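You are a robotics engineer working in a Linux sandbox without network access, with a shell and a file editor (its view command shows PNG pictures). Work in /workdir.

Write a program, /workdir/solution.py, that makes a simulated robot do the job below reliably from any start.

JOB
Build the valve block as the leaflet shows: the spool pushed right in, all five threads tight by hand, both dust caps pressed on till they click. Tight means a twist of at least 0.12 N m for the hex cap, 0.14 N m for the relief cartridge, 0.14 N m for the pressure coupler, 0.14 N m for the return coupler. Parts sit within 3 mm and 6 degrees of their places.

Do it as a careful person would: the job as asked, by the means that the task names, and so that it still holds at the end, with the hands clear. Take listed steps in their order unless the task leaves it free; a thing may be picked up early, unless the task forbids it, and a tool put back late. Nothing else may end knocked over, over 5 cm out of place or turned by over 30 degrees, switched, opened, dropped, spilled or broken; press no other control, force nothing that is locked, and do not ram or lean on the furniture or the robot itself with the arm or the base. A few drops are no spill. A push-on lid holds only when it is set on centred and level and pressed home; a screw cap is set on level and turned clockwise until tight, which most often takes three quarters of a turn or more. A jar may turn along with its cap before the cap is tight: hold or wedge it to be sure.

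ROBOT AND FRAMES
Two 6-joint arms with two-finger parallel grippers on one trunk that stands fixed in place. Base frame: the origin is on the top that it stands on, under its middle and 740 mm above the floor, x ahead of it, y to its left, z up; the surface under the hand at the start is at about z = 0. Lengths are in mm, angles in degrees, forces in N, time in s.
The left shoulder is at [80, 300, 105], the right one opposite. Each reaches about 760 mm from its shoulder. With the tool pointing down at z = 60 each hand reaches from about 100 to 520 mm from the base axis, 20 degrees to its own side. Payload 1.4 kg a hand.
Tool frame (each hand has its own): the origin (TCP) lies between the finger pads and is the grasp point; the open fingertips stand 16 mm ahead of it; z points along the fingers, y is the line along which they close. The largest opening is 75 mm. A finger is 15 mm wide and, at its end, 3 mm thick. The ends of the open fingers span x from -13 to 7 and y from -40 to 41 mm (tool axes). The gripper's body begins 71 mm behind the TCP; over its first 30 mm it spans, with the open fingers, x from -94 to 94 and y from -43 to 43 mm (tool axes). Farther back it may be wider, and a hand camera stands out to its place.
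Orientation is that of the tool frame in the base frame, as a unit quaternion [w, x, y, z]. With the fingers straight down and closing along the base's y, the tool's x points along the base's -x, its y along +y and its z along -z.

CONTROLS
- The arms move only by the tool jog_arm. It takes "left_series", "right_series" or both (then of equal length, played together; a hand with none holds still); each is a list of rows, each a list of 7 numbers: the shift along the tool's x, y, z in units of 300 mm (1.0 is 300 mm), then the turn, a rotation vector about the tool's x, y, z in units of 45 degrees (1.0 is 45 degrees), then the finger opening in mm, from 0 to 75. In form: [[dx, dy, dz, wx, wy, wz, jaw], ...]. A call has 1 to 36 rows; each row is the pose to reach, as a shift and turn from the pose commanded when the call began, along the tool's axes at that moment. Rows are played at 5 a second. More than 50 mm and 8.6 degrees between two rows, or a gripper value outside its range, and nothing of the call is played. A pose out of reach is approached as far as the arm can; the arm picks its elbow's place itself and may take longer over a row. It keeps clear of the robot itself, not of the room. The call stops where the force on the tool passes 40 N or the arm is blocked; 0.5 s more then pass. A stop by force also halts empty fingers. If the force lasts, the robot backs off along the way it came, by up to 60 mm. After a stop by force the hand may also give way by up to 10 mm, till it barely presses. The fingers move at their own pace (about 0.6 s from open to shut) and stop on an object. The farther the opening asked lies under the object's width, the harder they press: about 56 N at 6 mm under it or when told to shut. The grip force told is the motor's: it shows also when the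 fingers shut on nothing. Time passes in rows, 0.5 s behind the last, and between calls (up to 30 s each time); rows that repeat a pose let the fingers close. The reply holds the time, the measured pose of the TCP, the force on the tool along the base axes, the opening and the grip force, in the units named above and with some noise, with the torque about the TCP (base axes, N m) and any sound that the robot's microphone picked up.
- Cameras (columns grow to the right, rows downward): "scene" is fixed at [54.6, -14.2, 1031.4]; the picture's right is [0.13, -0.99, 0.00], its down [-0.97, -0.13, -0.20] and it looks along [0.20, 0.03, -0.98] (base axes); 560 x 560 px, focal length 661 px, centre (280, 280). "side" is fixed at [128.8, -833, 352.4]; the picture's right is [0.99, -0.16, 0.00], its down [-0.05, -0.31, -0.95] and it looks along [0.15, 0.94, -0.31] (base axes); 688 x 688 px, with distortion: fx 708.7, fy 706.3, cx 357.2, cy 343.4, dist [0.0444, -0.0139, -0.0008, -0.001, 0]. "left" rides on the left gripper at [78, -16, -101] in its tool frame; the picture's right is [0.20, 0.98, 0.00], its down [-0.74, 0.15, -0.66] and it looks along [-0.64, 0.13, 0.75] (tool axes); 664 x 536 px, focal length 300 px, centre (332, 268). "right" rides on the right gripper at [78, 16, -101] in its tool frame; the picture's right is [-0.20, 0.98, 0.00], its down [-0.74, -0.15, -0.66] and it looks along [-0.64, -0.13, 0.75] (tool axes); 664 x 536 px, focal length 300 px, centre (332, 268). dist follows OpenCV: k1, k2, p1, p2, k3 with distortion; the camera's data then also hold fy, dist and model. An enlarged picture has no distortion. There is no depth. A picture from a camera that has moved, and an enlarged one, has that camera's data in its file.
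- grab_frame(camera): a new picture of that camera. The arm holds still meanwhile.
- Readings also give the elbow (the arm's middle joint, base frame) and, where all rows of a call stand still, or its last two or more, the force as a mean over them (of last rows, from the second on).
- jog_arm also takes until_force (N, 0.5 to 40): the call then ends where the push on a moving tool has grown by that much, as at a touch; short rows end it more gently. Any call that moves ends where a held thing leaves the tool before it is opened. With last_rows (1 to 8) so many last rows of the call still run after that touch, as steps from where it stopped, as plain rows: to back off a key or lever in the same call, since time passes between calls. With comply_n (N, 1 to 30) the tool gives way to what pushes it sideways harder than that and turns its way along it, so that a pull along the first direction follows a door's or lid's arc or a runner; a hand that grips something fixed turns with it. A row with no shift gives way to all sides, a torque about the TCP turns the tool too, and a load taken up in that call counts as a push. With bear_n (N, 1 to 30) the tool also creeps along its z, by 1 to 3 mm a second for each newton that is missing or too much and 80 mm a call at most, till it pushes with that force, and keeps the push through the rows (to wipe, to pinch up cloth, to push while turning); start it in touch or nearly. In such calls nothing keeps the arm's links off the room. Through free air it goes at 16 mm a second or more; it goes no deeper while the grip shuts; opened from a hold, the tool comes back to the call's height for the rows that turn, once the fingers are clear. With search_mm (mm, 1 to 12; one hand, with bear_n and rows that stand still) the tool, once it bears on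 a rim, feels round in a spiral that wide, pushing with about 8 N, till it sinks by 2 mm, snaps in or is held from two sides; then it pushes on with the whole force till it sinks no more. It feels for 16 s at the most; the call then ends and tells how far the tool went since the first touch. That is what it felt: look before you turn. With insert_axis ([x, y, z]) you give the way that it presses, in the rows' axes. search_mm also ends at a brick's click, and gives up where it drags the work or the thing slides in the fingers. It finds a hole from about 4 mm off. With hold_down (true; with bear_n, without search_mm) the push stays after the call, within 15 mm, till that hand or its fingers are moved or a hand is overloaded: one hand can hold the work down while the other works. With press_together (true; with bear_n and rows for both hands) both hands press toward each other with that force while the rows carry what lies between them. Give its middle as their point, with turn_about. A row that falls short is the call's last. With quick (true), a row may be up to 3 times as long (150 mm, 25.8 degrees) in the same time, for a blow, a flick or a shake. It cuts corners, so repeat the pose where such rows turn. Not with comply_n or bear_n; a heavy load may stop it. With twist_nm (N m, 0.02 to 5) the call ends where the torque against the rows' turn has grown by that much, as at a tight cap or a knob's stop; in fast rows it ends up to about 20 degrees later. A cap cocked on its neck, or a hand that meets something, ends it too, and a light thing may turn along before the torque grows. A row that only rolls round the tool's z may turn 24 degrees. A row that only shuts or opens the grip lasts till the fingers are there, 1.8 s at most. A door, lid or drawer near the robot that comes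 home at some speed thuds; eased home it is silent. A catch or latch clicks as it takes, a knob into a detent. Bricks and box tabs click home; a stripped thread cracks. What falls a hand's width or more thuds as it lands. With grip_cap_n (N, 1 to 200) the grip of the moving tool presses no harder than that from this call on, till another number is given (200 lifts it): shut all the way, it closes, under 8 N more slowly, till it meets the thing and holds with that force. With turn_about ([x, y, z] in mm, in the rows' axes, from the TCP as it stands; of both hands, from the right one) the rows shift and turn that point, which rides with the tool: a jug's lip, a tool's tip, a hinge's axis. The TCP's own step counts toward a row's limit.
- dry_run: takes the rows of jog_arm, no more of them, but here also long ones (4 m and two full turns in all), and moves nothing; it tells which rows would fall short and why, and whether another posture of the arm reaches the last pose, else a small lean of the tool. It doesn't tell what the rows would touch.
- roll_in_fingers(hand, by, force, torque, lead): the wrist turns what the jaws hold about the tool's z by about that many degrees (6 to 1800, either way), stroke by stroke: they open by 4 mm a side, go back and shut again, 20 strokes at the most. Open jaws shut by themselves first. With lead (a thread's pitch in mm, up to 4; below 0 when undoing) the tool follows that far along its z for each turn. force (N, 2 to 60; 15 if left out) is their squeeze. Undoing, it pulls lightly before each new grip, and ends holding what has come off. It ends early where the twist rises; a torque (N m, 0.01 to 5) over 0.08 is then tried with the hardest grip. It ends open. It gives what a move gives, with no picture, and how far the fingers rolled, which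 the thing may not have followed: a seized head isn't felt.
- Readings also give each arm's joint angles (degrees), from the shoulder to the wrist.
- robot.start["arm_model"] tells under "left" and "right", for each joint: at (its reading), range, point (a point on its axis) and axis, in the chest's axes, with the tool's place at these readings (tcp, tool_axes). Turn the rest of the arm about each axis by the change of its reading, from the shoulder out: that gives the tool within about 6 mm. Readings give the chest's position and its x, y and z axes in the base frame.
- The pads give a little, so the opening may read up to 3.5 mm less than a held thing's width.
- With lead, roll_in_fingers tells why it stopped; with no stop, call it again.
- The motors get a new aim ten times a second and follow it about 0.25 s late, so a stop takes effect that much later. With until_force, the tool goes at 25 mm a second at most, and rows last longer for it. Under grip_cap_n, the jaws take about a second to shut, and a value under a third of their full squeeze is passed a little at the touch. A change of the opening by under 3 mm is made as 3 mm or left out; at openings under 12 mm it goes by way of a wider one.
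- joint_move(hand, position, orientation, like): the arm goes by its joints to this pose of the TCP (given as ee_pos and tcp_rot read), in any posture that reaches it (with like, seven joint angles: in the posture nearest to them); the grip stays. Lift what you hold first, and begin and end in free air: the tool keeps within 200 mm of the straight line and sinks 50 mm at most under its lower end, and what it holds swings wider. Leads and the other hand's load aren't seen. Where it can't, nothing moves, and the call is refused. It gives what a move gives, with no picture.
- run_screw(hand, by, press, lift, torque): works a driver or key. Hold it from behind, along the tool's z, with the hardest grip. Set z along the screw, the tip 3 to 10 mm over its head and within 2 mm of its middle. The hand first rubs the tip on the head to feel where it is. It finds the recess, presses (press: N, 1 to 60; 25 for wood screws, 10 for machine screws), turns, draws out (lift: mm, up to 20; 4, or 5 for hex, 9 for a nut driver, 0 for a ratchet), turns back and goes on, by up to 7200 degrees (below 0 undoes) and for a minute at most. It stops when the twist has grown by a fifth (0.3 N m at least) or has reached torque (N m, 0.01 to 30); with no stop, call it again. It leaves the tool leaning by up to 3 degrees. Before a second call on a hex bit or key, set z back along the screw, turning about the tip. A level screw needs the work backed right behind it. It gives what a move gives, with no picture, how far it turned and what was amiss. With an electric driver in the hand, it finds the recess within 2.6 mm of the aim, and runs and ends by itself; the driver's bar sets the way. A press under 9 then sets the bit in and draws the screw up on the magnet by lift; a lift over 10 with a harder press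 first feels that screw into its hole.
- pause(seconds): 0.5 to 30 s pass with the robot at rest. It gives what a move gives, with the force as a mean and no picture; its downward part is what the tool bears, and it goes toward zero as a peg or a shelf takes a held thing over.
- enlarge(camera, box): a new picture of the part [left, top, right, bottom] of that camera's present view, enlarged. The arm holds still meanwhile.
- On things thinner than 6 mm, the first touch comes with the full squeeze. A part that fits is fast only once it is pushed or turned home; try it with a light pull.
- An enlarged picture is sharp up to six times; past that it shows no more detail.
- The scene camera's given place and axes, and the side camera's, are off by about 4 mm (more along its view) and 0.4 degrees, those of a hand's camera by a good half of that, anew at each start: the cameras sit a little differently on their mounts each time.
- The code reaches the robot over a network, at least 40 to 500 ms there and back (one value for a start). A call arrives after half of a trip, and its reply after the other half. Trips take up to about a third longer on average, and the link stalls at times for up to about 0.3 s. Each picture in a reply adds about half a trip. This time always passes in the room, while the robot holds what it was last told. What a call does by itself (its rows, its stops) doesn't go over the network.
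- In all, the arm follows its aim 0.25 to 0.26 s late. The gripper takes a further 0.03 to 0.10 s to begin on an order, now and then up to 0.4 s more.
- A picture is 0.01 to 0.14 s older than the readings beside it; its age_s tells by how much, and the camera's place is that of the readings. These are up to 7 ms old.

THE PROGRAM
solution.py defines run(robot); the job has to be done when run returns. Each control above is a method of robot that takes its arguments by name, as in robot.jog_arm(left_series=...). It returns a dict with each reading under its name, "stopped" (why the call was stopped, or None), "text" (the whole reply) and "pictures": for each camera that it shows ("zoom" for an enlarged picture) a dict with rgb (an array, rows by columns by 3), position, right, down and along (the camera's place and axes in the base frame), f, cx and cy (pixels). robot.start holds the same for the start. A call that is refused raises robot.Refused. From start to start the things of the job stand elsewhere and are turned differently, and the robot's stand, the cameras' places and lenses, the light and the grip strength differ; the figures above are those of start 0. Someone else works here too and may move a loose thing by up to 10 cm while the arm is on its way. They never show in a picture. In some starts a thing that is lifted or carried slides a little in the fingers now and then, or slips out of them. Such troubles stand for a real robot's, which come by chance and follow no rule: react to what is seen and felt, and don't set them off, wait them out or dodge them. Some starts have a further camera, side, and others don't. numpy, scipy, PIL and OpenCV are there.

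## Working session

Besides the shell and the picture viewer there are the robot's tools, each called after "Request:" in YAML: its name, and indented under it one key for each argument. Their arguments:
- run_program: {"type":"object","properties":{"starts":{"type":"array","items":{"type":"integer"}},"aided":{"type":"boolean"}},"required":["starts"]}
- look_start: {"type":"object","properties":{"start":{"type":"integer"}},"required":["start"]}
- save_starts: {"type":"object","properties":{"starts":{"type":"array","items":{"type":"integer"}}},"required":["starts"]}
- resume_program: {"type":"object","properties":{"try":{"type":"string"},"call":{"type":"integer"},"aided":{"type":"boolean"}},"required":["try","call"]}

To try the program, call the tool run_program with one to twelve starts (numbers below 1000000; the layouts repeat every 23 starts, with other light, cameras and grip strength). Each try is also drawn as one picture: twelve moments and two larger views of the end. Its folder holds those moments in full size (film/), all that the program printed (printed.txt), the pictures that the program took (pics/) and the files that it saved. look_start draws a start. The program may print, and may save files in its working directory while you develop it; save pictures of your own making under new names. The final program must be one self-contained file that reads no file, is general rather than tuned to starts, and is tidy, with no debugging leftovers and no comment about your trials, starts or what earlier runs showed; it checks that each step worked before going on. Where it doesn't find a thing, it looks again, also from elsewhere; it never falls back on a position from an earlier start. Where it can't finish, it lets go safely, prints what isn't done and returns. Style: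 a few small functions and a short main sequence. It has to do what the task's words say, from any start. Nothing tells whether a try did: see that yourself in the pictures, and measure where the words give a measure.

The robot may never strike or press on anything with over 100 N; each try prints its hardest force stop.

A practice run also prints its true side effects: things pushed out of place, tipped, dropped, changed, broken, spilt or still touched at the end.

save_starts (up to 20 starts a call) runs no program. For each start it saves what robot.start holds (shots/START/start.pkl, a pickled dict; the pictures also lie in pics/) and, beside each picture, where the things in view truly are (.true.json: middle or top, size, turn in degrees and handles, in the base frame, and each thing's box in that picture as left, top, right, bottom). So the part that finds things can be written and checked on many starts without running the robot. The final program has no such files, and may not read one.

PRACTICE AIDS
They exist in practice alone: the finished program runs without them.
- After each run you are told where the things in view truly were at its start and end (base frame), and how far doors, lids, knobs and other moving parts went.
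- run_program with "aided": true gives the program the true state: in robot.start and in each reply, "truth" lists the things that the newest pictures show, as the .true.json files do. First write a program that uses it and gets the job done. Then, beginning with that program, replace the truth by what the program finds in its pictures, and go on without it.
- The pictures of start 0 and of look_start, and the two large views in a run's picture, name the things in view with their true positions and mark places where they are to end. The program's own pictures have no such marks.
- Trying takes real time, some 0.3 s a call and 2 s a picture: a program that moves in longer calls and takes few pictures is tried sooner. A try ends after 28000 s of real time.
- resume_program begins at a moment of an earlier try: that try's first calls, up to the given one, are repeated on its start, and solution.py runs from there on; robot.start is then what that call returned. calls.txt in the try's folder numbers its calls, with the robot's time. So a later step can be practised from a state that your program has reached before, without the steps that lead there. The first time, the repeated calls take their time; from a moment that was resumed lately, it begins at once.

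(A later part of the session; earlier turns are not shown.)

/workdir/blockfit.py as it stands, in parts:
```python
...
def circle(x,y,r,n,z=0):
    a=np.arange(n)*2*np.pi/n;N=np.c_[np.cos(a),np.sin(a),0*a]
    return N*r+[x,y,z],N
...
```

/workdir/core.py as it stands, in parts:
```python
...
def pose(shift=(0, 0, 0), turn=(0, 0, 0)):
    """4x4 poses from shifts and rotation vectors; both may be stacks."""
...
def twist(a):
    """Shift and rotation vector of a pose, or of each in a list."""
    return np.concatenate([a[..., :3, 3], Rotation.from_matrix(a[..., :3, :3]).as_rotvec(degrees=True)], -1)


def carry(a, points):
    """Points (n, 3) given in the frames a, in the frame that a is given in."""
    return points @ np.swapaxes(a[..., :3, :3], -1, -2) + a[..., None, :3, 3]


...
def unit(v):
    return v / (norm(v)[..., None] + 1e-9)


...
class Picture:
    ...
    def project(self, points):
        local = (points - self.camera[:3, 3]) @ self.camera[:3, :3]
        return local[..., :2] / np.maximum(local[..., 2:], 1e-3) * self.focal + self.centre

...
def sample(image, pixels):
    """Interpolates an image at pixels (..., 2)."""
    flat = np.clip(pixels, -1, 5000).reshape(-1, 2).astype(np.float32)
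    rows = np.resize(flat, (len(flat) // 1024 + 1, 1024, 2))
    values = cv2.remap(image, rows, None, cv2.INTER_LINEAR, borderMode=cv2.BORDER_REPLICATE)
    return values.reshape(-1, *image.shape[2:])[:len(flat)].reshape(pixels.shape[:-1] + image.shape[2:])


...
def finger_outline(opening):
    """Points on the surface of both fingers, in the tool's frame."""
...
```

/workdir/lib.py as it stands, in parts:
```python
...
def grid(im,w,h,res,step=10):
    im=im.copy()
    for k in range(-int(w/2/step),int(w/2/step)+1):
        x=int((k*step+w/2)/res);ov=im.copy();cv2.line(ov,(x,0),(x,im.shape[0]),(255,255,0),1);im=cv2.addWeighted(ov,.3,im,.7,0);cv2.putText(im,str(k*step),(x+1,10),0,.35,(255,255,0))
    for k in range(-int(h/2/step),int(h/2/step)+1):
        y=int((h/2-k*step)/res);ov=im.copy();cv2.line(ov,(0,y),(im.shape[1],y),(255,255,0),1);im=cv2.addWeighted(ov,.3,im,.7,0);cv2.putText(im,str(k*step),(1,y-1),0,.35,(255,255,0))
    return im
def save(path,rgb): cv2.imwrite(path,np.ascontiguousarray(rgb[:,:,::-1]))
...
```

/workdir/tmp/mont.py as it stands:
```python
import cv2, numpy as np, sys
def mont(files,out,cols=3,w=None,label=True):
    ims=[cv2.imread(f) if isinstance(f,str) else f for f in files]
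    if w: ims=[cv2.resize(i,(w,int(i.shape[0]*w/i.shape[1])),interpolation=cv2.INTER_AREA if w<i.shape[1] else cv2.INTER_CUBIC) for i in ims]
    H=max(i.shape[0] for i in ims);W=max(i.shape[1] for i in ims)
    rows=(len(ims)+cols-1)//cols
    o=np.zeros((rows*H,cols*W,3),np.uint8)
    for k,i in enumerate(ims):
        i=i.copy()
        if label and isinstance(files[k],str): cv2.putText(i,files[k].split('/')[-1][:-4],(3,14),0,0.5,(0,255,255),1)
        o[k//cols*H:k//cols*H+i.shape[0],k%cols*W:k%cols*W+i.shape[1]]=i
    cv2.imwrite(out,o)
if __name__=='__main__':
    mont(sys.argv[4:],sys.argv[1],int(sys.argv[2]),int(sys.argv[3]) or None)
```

View /workdir/tmp/m1.png

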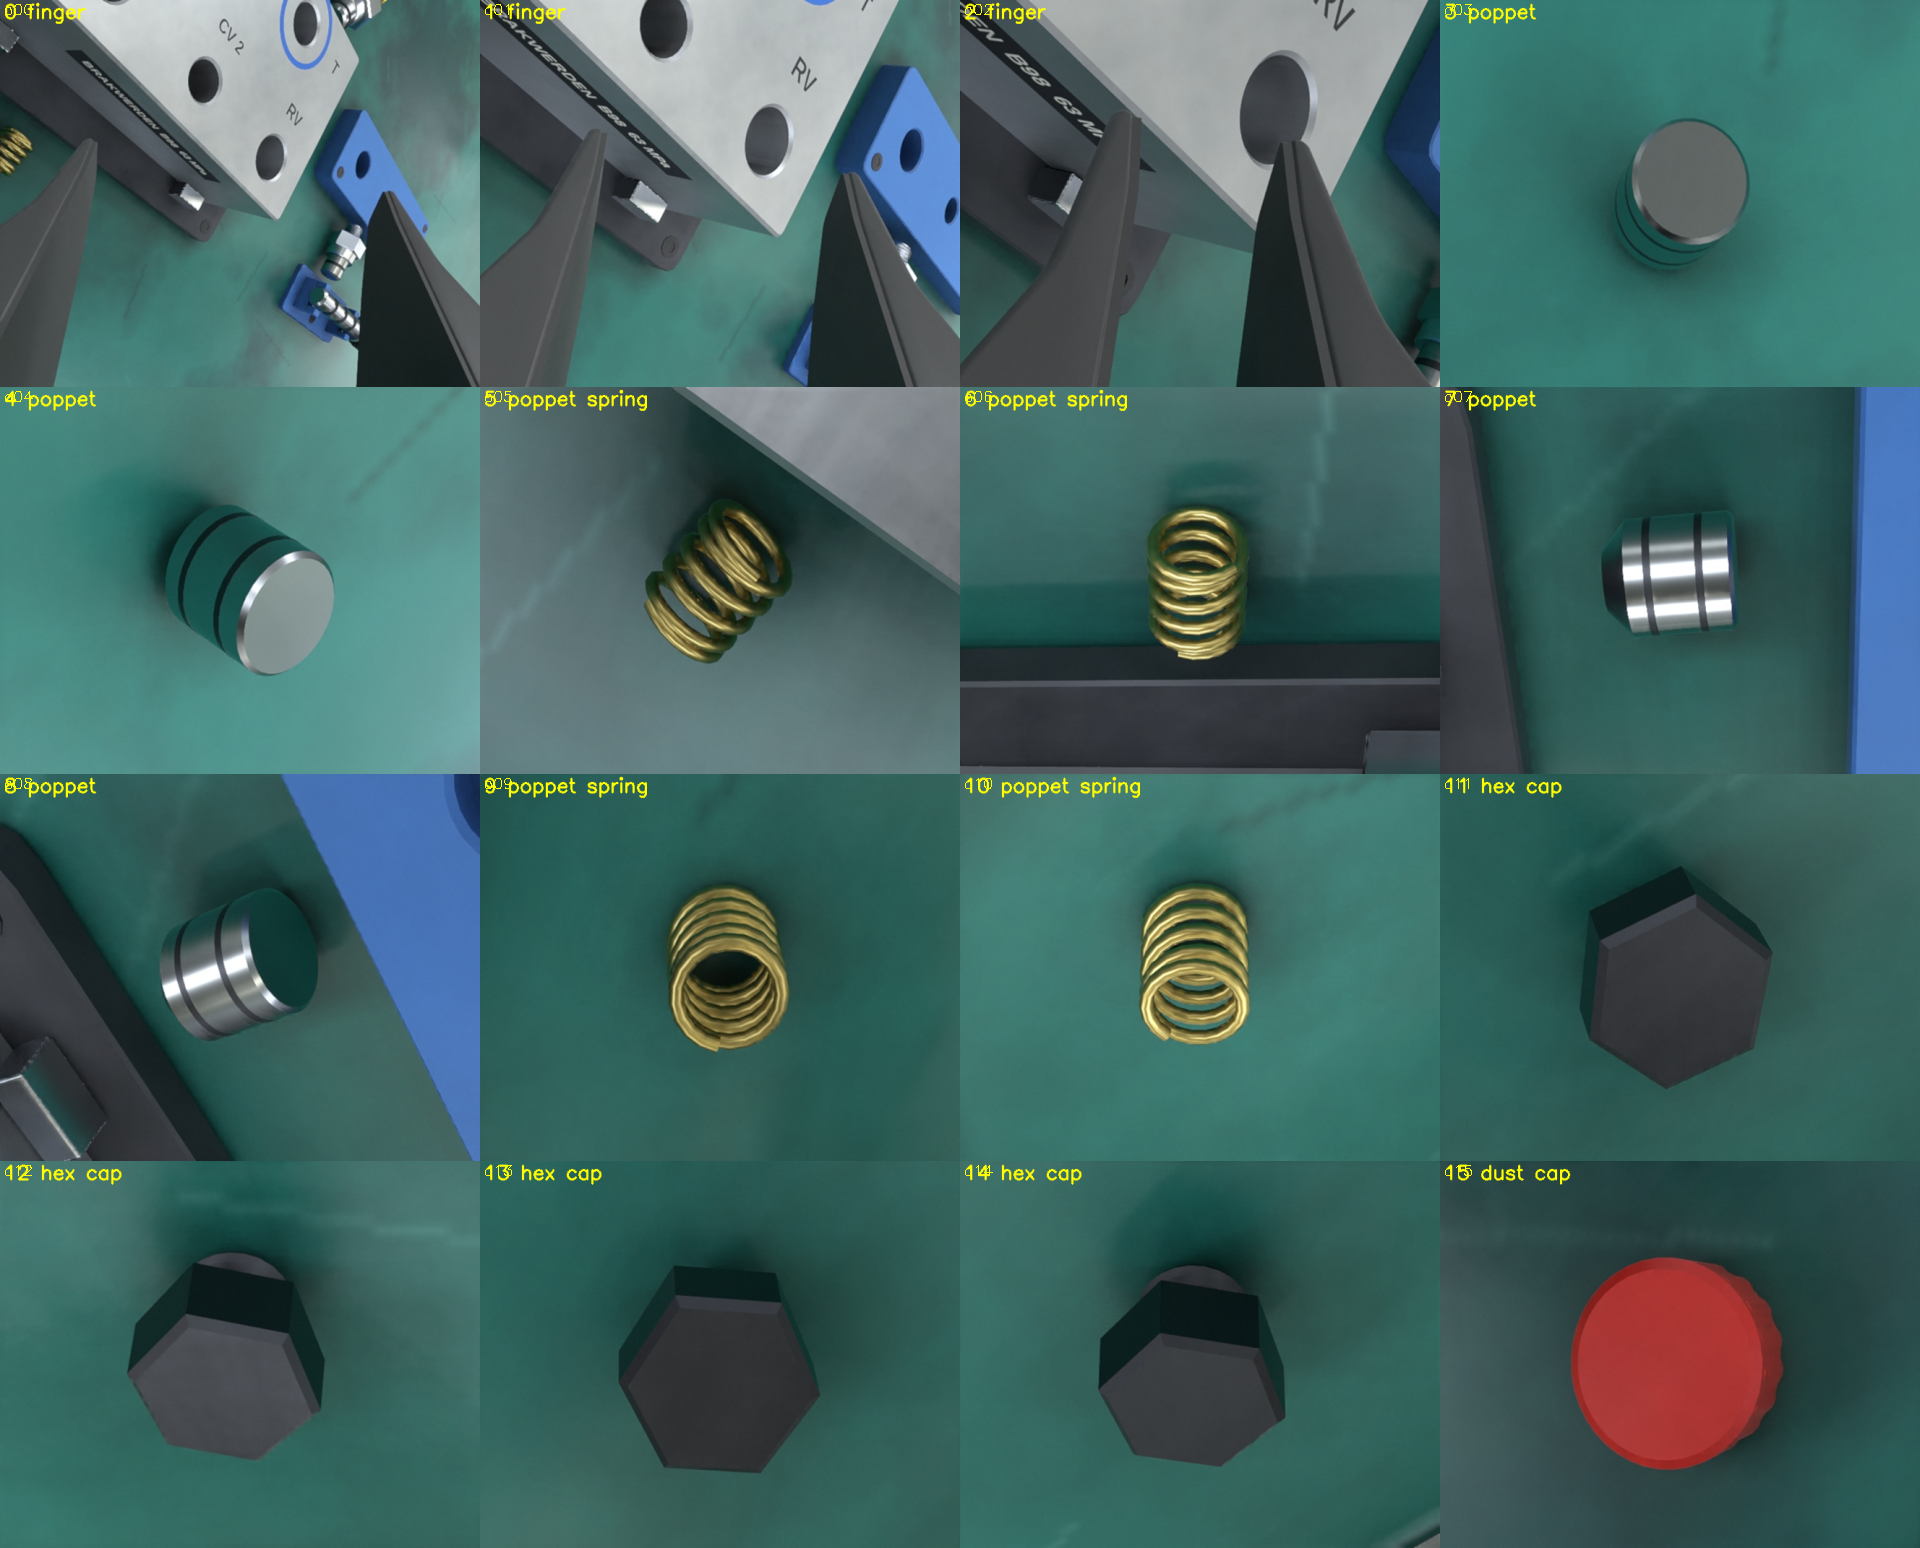

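View /workdir/tmp/m2.png

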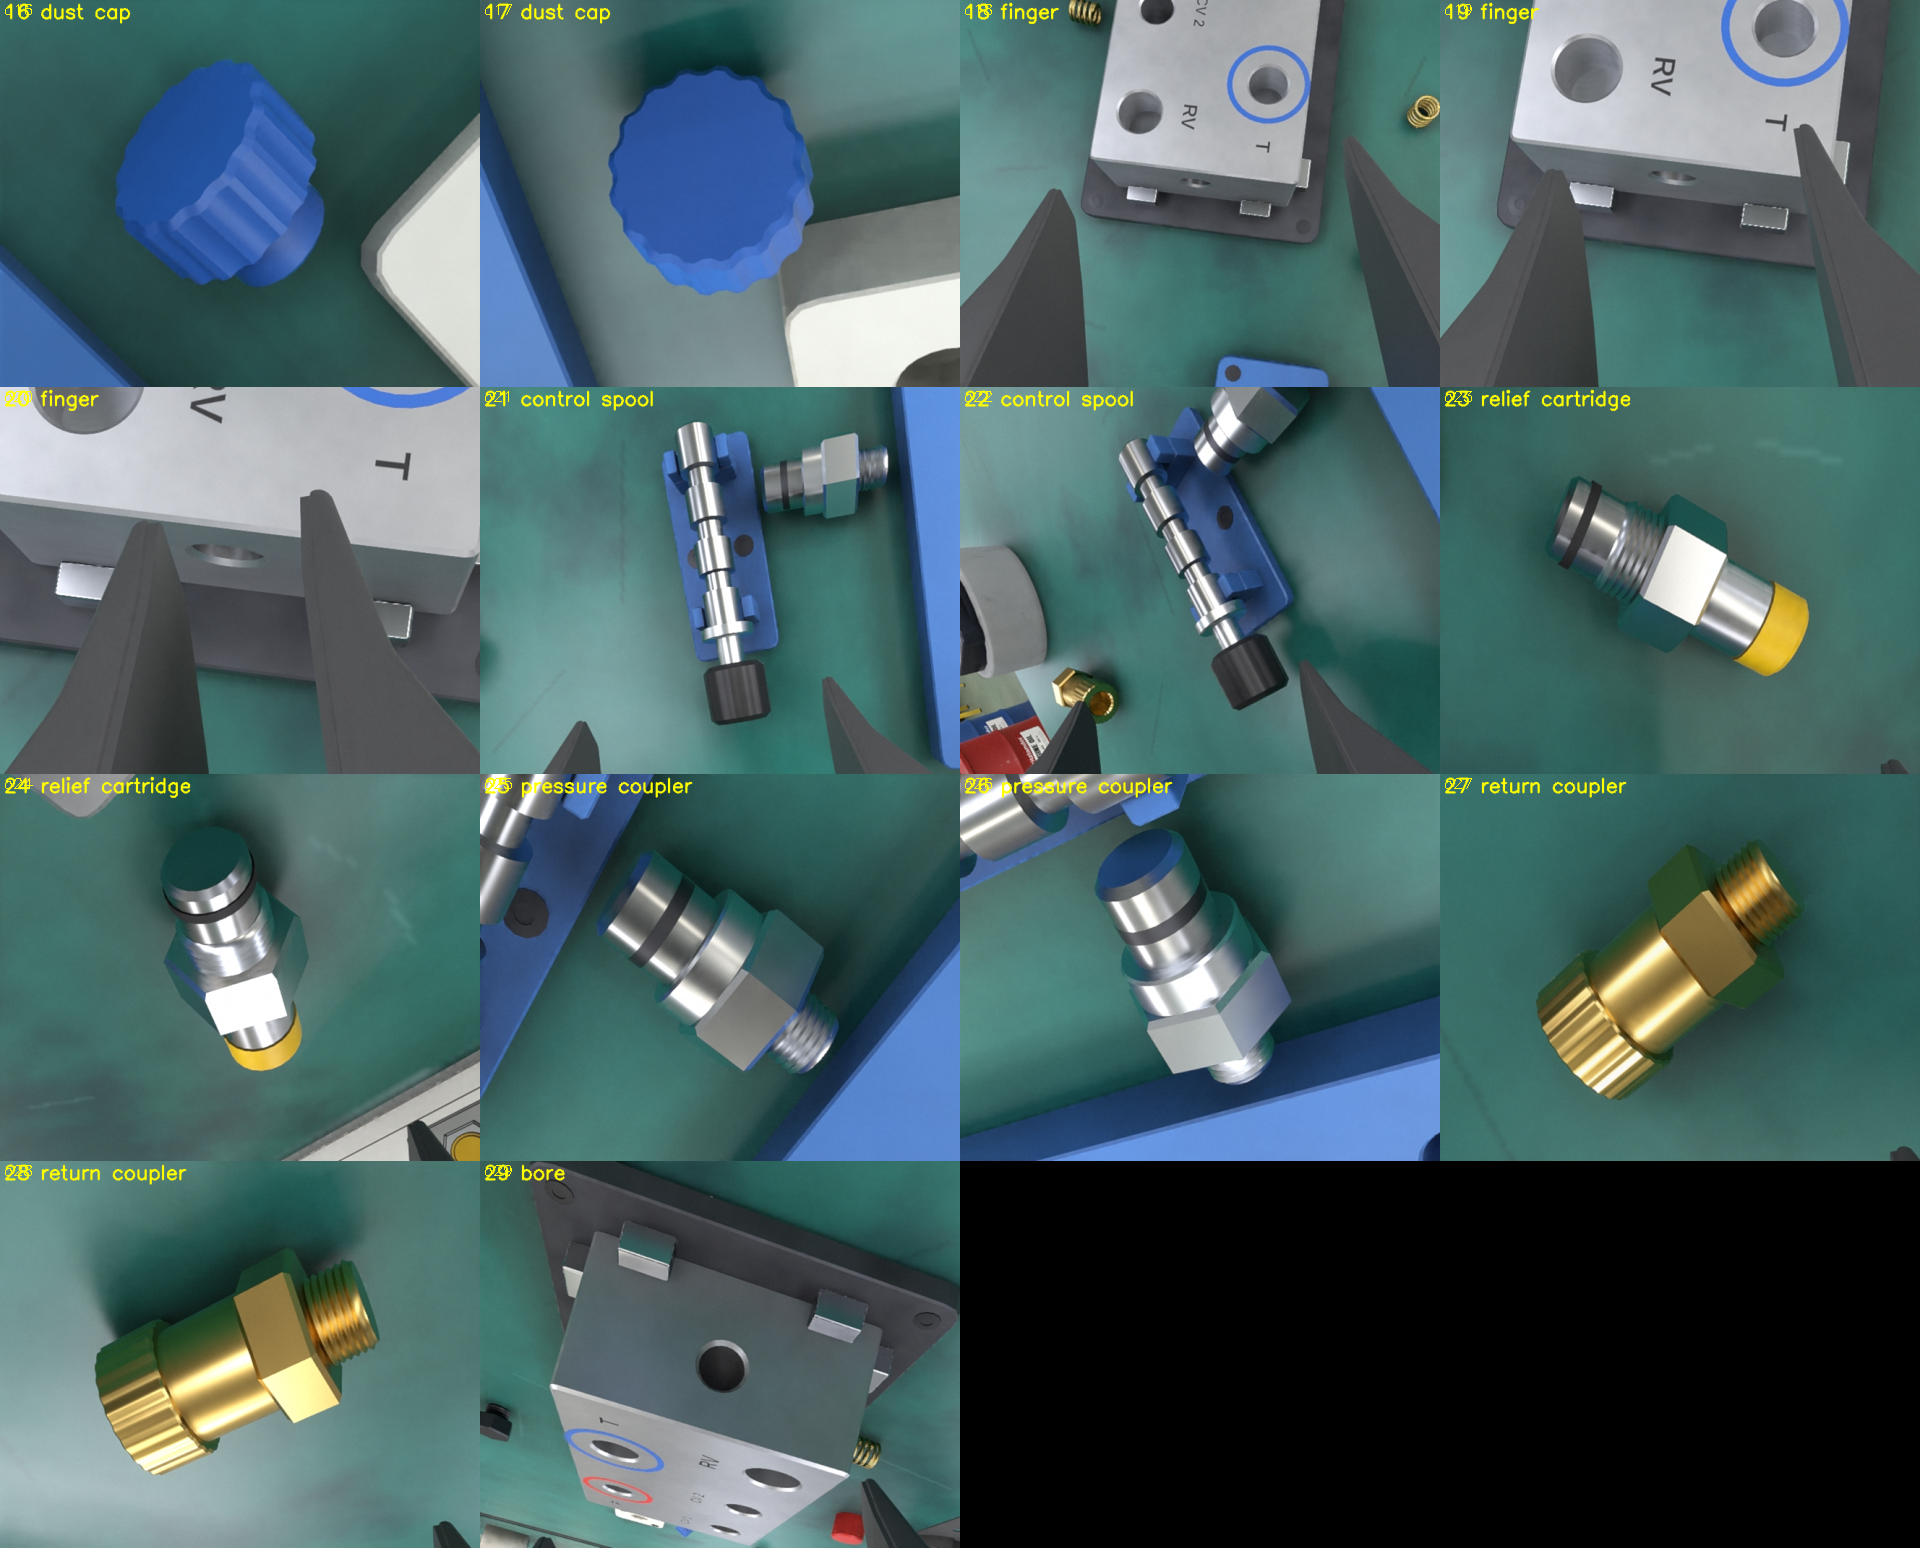

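```bash
cd /workdir; cat > tmp/v2.py <<'E'
import sys; sys.path.insert(0,'/workdir')
from core import *
from lib import grid,save
import pickle
out=pickle.load(open('runs/008_start20/out.pkl','rb'))
def rect(p,o,ex,ey,w,h,res):
    u,v=np.meshgrid((np.arange(int(w/res))+.5)*res-w/2,h/2-(np.arange(int(h/res))+.5)*res)
    return sample(p.rgb,p.project(o+u[...,None]*ex+v[...,None]*ey))
for i,w,h,res in ((7,30,24,.035),(21,120,36,.07),(23,70,40,.07),(25,60,36,.06),(27,66,40,.066),(28,66,40,.066)):
    t,n,_,seat,tool,p=out[i];c=np.array(t['centre'])
    best=None
    a=np.radians(t['yaw'])
    # direction of the axis: try yaw and yaw+90
    for k in (0,):
        pass
    print(i,t['name'],t['yaw'],t['tilt'],(p.camera[:3,3]-c).round())
    ax={7:None}.get(i)
    for k,aa in enumerate((a,a+np.pi/2)):
        ex=np.array([np.cos(aa),np.sin(aa),0]);ey=unit(np.cross(p.camera[:3,3]-c,ex))
        im=rect(p,c,ex,ey,w,h,res);im=(255*(im/255)**.7).astype(np.uint8)
        save(f'tmp/r{i}_{k}.png',grid(im,w,h,res,5))
E
python3 tmp/v2.py; python3 tmp/mont.py tmp/m1.png 4 400 tmp/r7_?.png tmp/r2[1357]_?.png
```

```text
7 poppet 2.0 90 [-59.  15. 186.]
21 control spool 180.0 90 [ 30. -45. 171.]
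23 relief cartridge 64.0 90 [-42.   1. 186.]
25 pressure coupler -95.0 90 [-33.  70. 181.]
27 return coupler 51.0 88 [-56.  25. 185.]
28 return coupler 51.0 88 [-112.  -65.  113.]
```

View /workdir/tmp/m1.png

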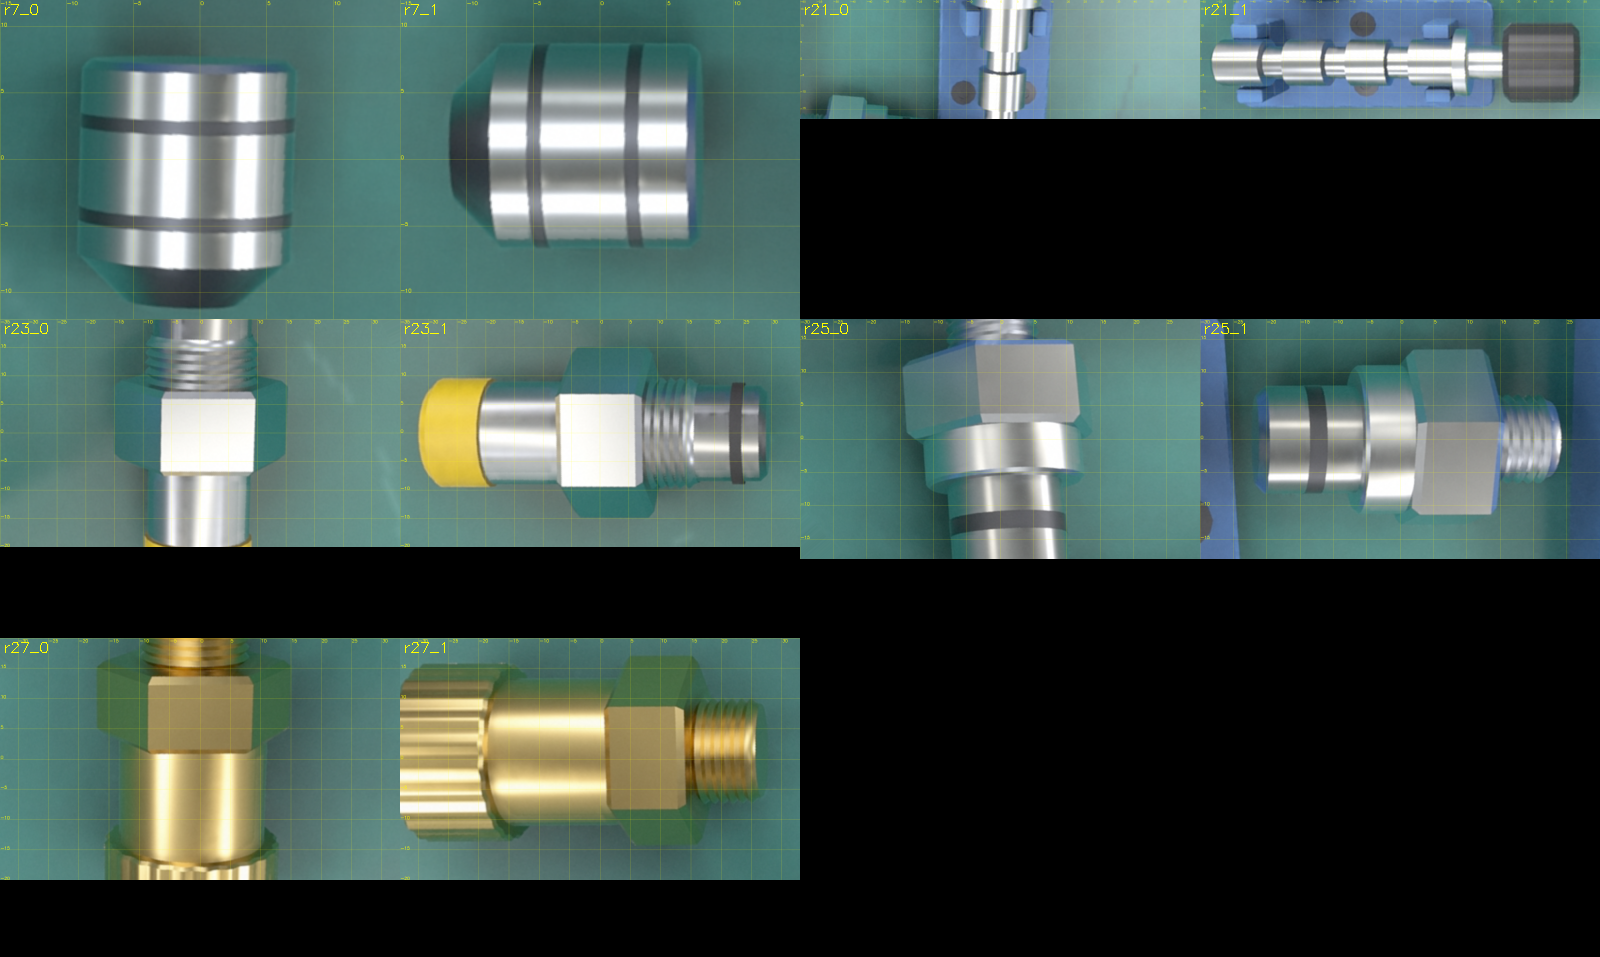

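```bash
cd /workdir; python3 - <<'E'
import cv2,numpy as np
ims=[cv2.imread(f'tmp/r{i}_1.png') for i in (23,25,27,28,21)]
W=2000
def pad(a,h,w): 
    o=np.zeros((h,w,3),np.uint8);o[:a.shape[0],:a.shape[1]]=a[:h,:w];return o
cv2.imwrite('tmp/m1.png',np.vstack([np.hstack([pad(ims[0],606,1000),pad(ims[1],606,1000)]),np.hstack([pad(ims[2],606,1000),pad(ims[3],606,1000)]),pad(ims[4],520,2000)]))
E
```

```text
(no output)
```

View /workdir/tmp/m1.png

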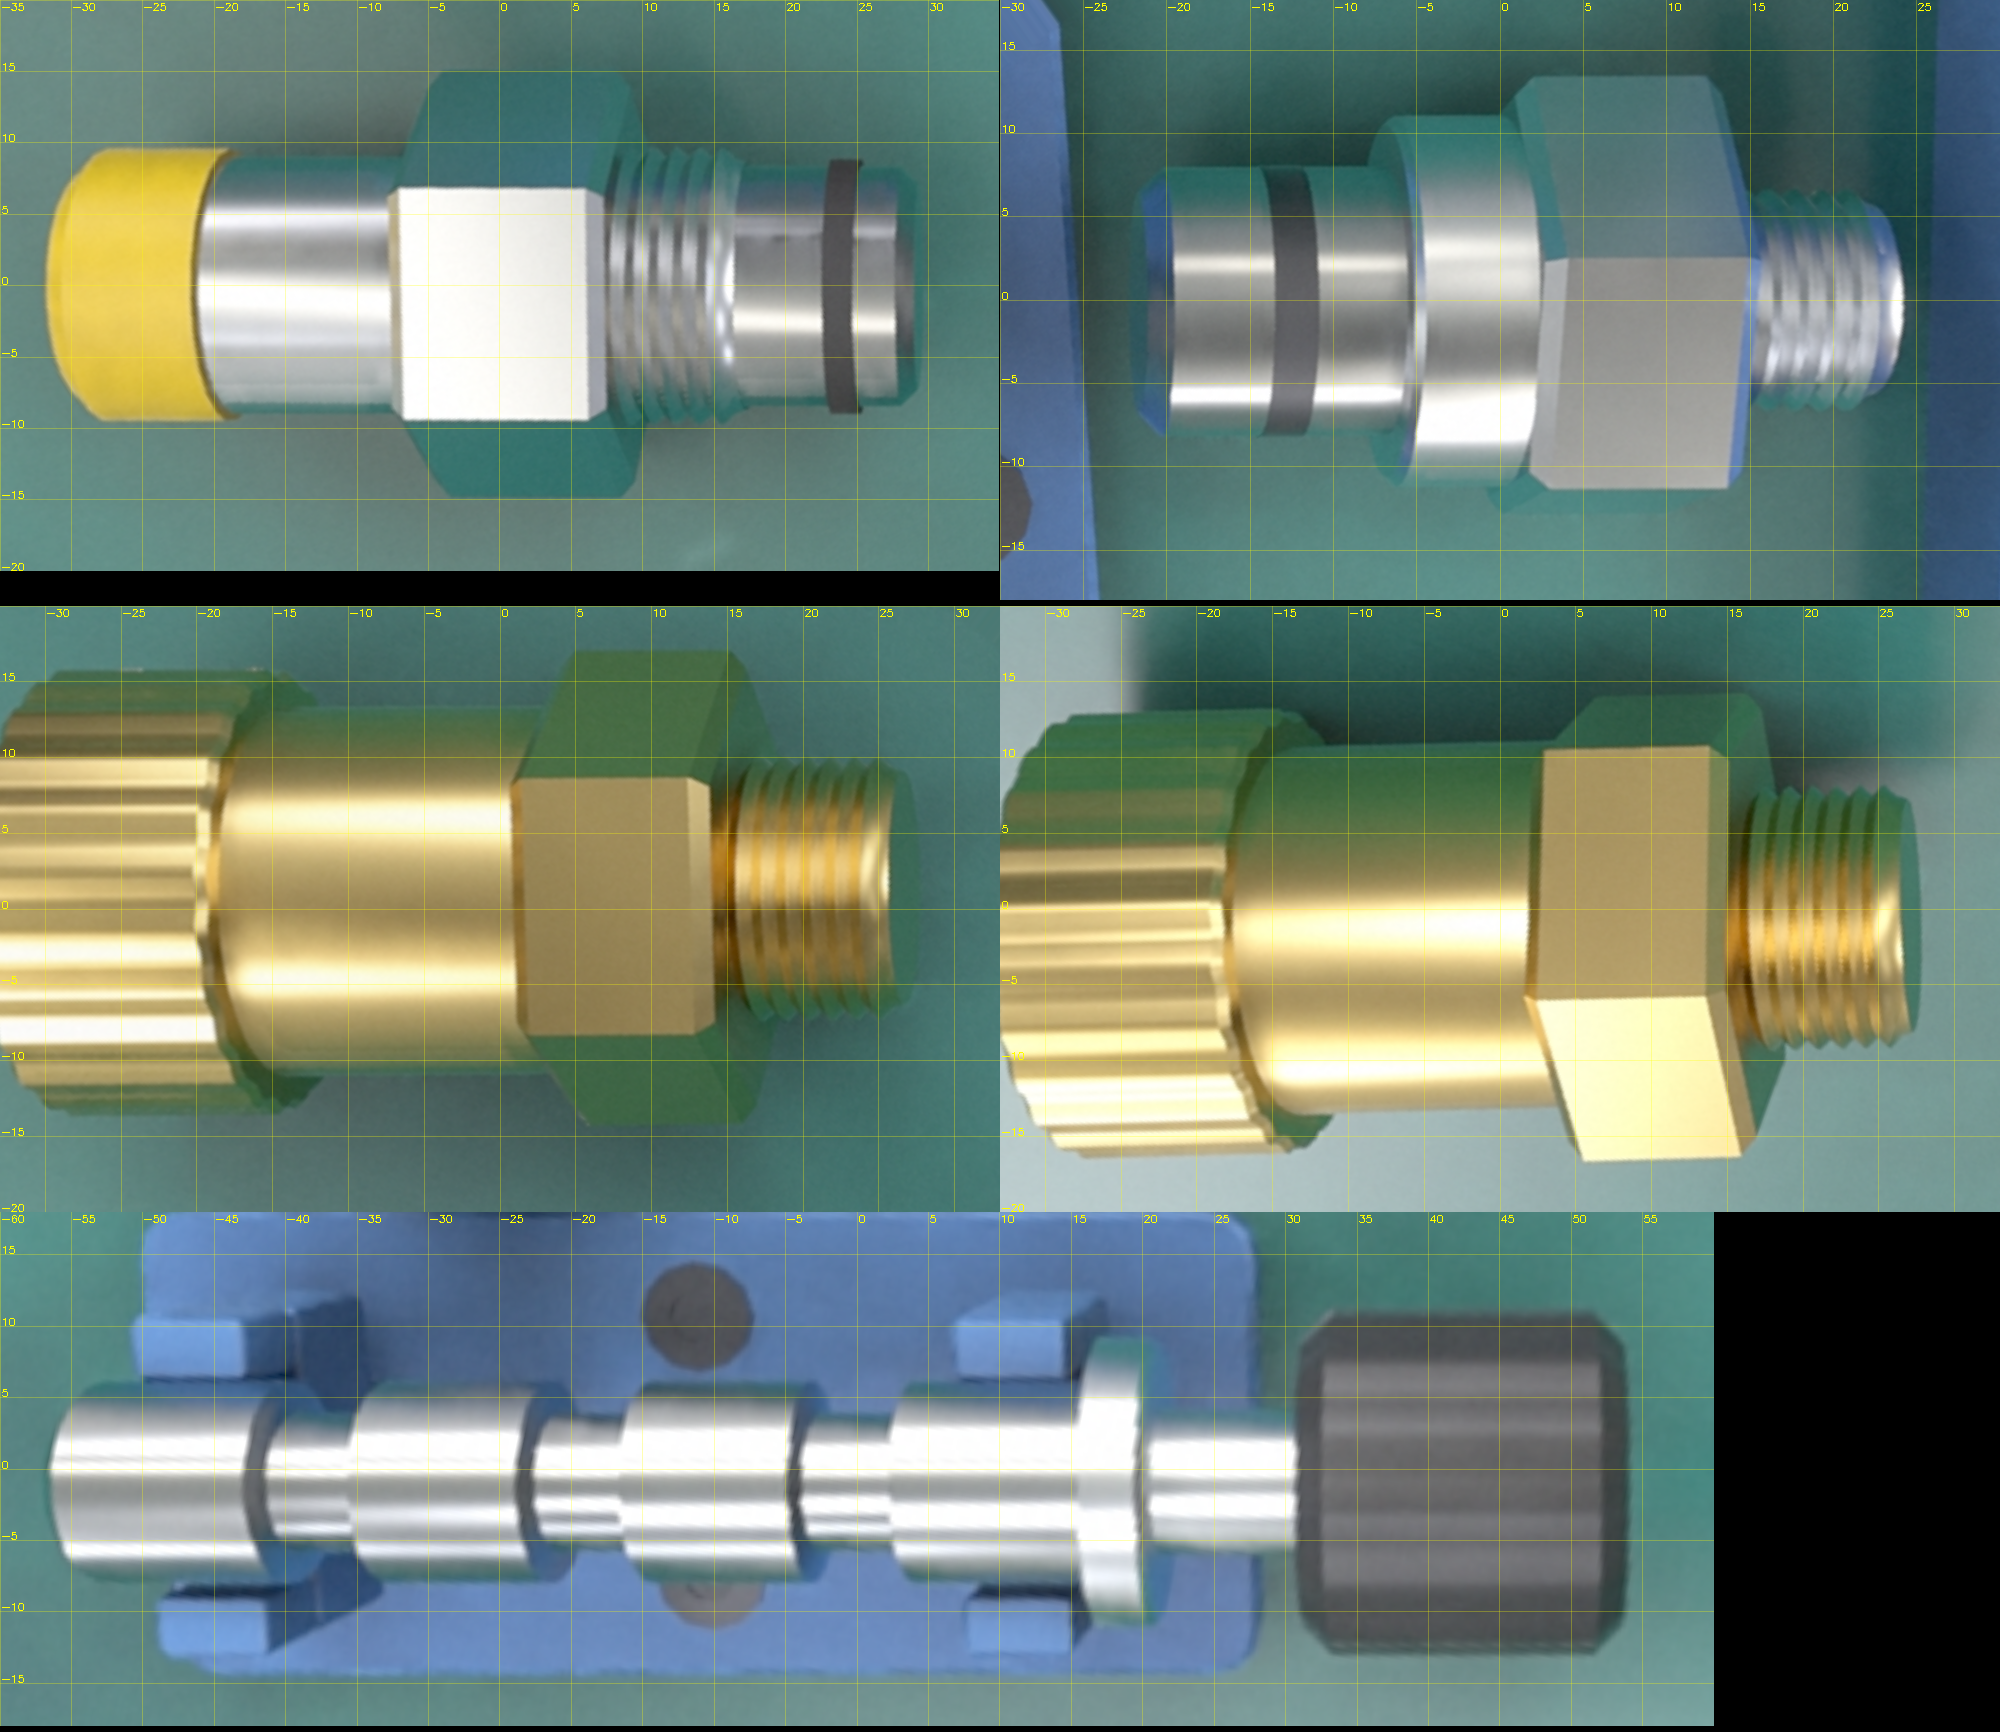

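```bash
cd /workdir; cat > tmp/v3.py <<'E'
import sys; sys.path.insert(0,'/workdir')
from core import *
from lib import grid,save
import pickle,json
out=pickle.load(open('runs/008_start20/out.pkl','rb'))
def rect(p,o,ex,ey,w,h,res):
    u,v=np.meshgrid((np.arange(int(w/res))+.5)*res-w/2,h/2-(np.arange(int(h/res))+.5)*res)
    return sample(p.rgb,p.project(o+u[...,None]*ex+v[...,None]*ey))
tr=json.load(open('shots/20/pics/000_scene.true.json'))
tr=tr if isinstance(tr,list) else tr[list(tr)[0]]
t=[t for t in tr if t['name']=='valve block'][0];B=pose(np.array(t['centre'])*(X+Y),Z*t['yaw'])
p=out[29][-1]
im=rect(p,(B@[75,0,34,1])[:3],B[:3,1],Z,110,70,.1);save('tmp/r_a.png',grid(im.astype(np.uint8),110,70,.1,5))
ims=[]
for i in (0,1,2,18,19,20):
    t,n,w,seat,tool,p=out[i];im=p.rgb.astype(np.uint8).copy();print(twist(seat).round(2))
    for u in p.project(carry(tool,finger_outline(w))): cv2.circle(im,tuple(u.round().astype(int)),2,(255,255,0),-1)
    save(f'tmp/r_f{i:02d}.png',im)
E
python3 tmp/v3.py; python3 tmp/mont.py tmp/m1.png 3 664 tmp/r_f*.png tmp/r_a.png; cat runs/008_start20/log.txt | cut -c1-260
```

```text
  43.4 left 8 [ 0.3   1.41  0.14  2.94  2.18 -1.97 -0.    0.03  0.03  0.3   0.53 -0.   16.93  4.5  -3.64 -0.09 -1.89  0.   -1.14 -1.25 -1.01 -0.28  0.1  -0.01]
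 120.9 glide [-0.36  0.53 -0.32] settle [-0.08  0.29 -0.08] [-0.45  0.49 -1.55] 7.7 seen [-0.14 -0.8   0.36  0.31  0.   -0.04] 0.85
 126.3 glide [-0.05  0.95 -1.26] settle [ 0.29  0.12 -0.29] [ 0.45  0.01 -0.14] 3.9 seen [ 0.19 -1.07  1.5   0.07  0.02 -0.06] 0.84
 130.3 glide [-0.33 -0.48 -0.55] settle [0.18 0.12 0.02] [ 0.01 -0.04  0.85] 3.1 seen [-0.24 -0.47  0.59  0.13  0.19 -0.01] 0.82
 139.0 glide [ 0.4   0.59 -0.92] settle [0.1  0.07 0.32] [-0.24  0.63 -0.4 ] 7.6 seen [-0.07 -0.87  0.47  0.31  0.04 -0.  ] 0.84
 148.0 glide [ 0.32  0.33 -0.95] settle [-0.26 -0.17  0.29] [ 0.4  -0.29 -0.05] 7.6 seen [ 0.04 -0.64  0.76  0.26  0.11 -0.06] 0.84
 157.6 glide [-1.54  0.15 -1.39] settle [-0.12  0.23 -0.01] [-0.29  0.21 -0.56] 7.5 seen [-0.25 -0.92 -0.1   0.16  0.23 -0.05] 0.84
 166.2 glide [-0.56 -0.48  0.57] settle [ 0.31  0.02 -0.32] [ 0.24 -0.08  0.28] 6.8 seen [ 0.14 -0.97  0.5   0.09  0.11  0.02] 0.83
 172.2 glide [ 0.33 -0.39  0.65] settle [ 0.26  0.   -0.41] [0.05 0.42 0.24] 4.8 seen [-0.14 -0.92  0.75  0.19  0.07 -0.03] 0.82
 212.1 right 8 [ -0.15   0.39  -0.71  -3.4   -0.69   1.88  -0.     0.03   0.1    0.25   0.72  -0.   -13.97  -3.31   2.07  -0.11  -0.62  -0.    -1.4    3.55   1.71   0.01   0.02  -0.01]
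 274.6 glide [-0.39  0.92 -0.82] settle [-0.39  0.14 -0.24] [ 0.04 -1.05 -2.91] 7.6 seen [-0.07 -0.17  0.17  0.3   0.11  0.03] 0.82
 285.4 glide [-0.36 -1.91 -1.74] settle [ 0.06 -0.01  0.08] [-0.25  0.03 -0.4 ] 7.7 seen [ 0.38 -0.15  0.13  0.3   0.28 -0.01] 0.86
 289.9 glide [-0.52 -0.37 -2.02] settle [ 0.23 -0.22  0.05] [0.1  0.28 0.77] 2.0 seen [-0.02 -0.1   0.66  0.4   0.17  0.01] 0.81
 299.4 glide [-2.09 -0.62 -0.52] settle [-0.14  0.03 -0.06] [ 0.12 -0.32 -0.47] 6.6 seen [ 0.41  0.18  0.01  0.37  0.15 -0.04] 0.81
 305.4 glide [ 0.47 -0.24 -4.18] settle [-0.18  0.37 -0.26] [ 0.09 -0.29 -0.77] 3.9 seen [ 0.18 -0.14  0.1   0.36  0.21  0.05] 0.88
 315.8 glide [ 0.83 -0.32  0.97] settle [-0.14  0.23 -0.33] [ 1.96 -0.33 -1.69] 7.5 seen [ 0.1  -0.16  0.32  0.26  0.28  0.07] 0.84
 324.4 glide [ 0.32 -0.66 -1.52] settle [ 0.11  0.1  -0.  ] [ 0.07  0.34 -0.29] 6.7 seen [0.18 0.01 0.21 0.35 0.34 0.01] 0.84
 334.3 glide [-0.3   0.83  0.28] settle [ 0.29 -0.33  0.36] [-0.1   1.19  1.36] 7.7 seen [-0.26  0.02  0.13  0.21  0.1  -0.08] 0.83Traceback (most recent call last):
  File "/workdir/tmp/v3.py", line 11, in <module>
    t=[t for t in tr if t['name']=='valve block'][0];B=pose(np.array(t['centre'])*(X+Y),Z*t['yaw'])
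                  ^^
TypeError: 'float' object is not iterable
[ WARN:0@0.009] global loadsave.cpp:275 findDecoder imread_('tmp/r_f*.png'): can't open/read file: check file path/integrity
[ WARN:0@0.009] global loadsave.cpp:275 findDecoder imread_('tmp/r_a.png'): can't open/read file: check file path/integrity
Traceback (most recent call last):
  File "/workdir/tmp/mont.py", line 14, in <module>
    mont(sys.argv[4:],sys.argv[1],int(sys.argv[2]),int(sys.argv[3]) or None)
    ~~~~^^^^^^^^^^^^^^^^^^^^^^^^^^^^^^^^^^^^^^^^^^^^^^^^^^^^^^^^^^^^^^^^^^^^
  File "/workdir/tmp/mont.py", line 4, in mont
    if w: ims=[cv2.resize(i,(w,int(i.shape[0]*w/i.shape[1])),interpolation=cv2.INTER_AREA if w<i.shape[1] else cv2.INTER_CUBIC) for i in ims]
                                   ^^^^^^^
AttributeError: 'NoneType' object has no attribute 'shape'
```

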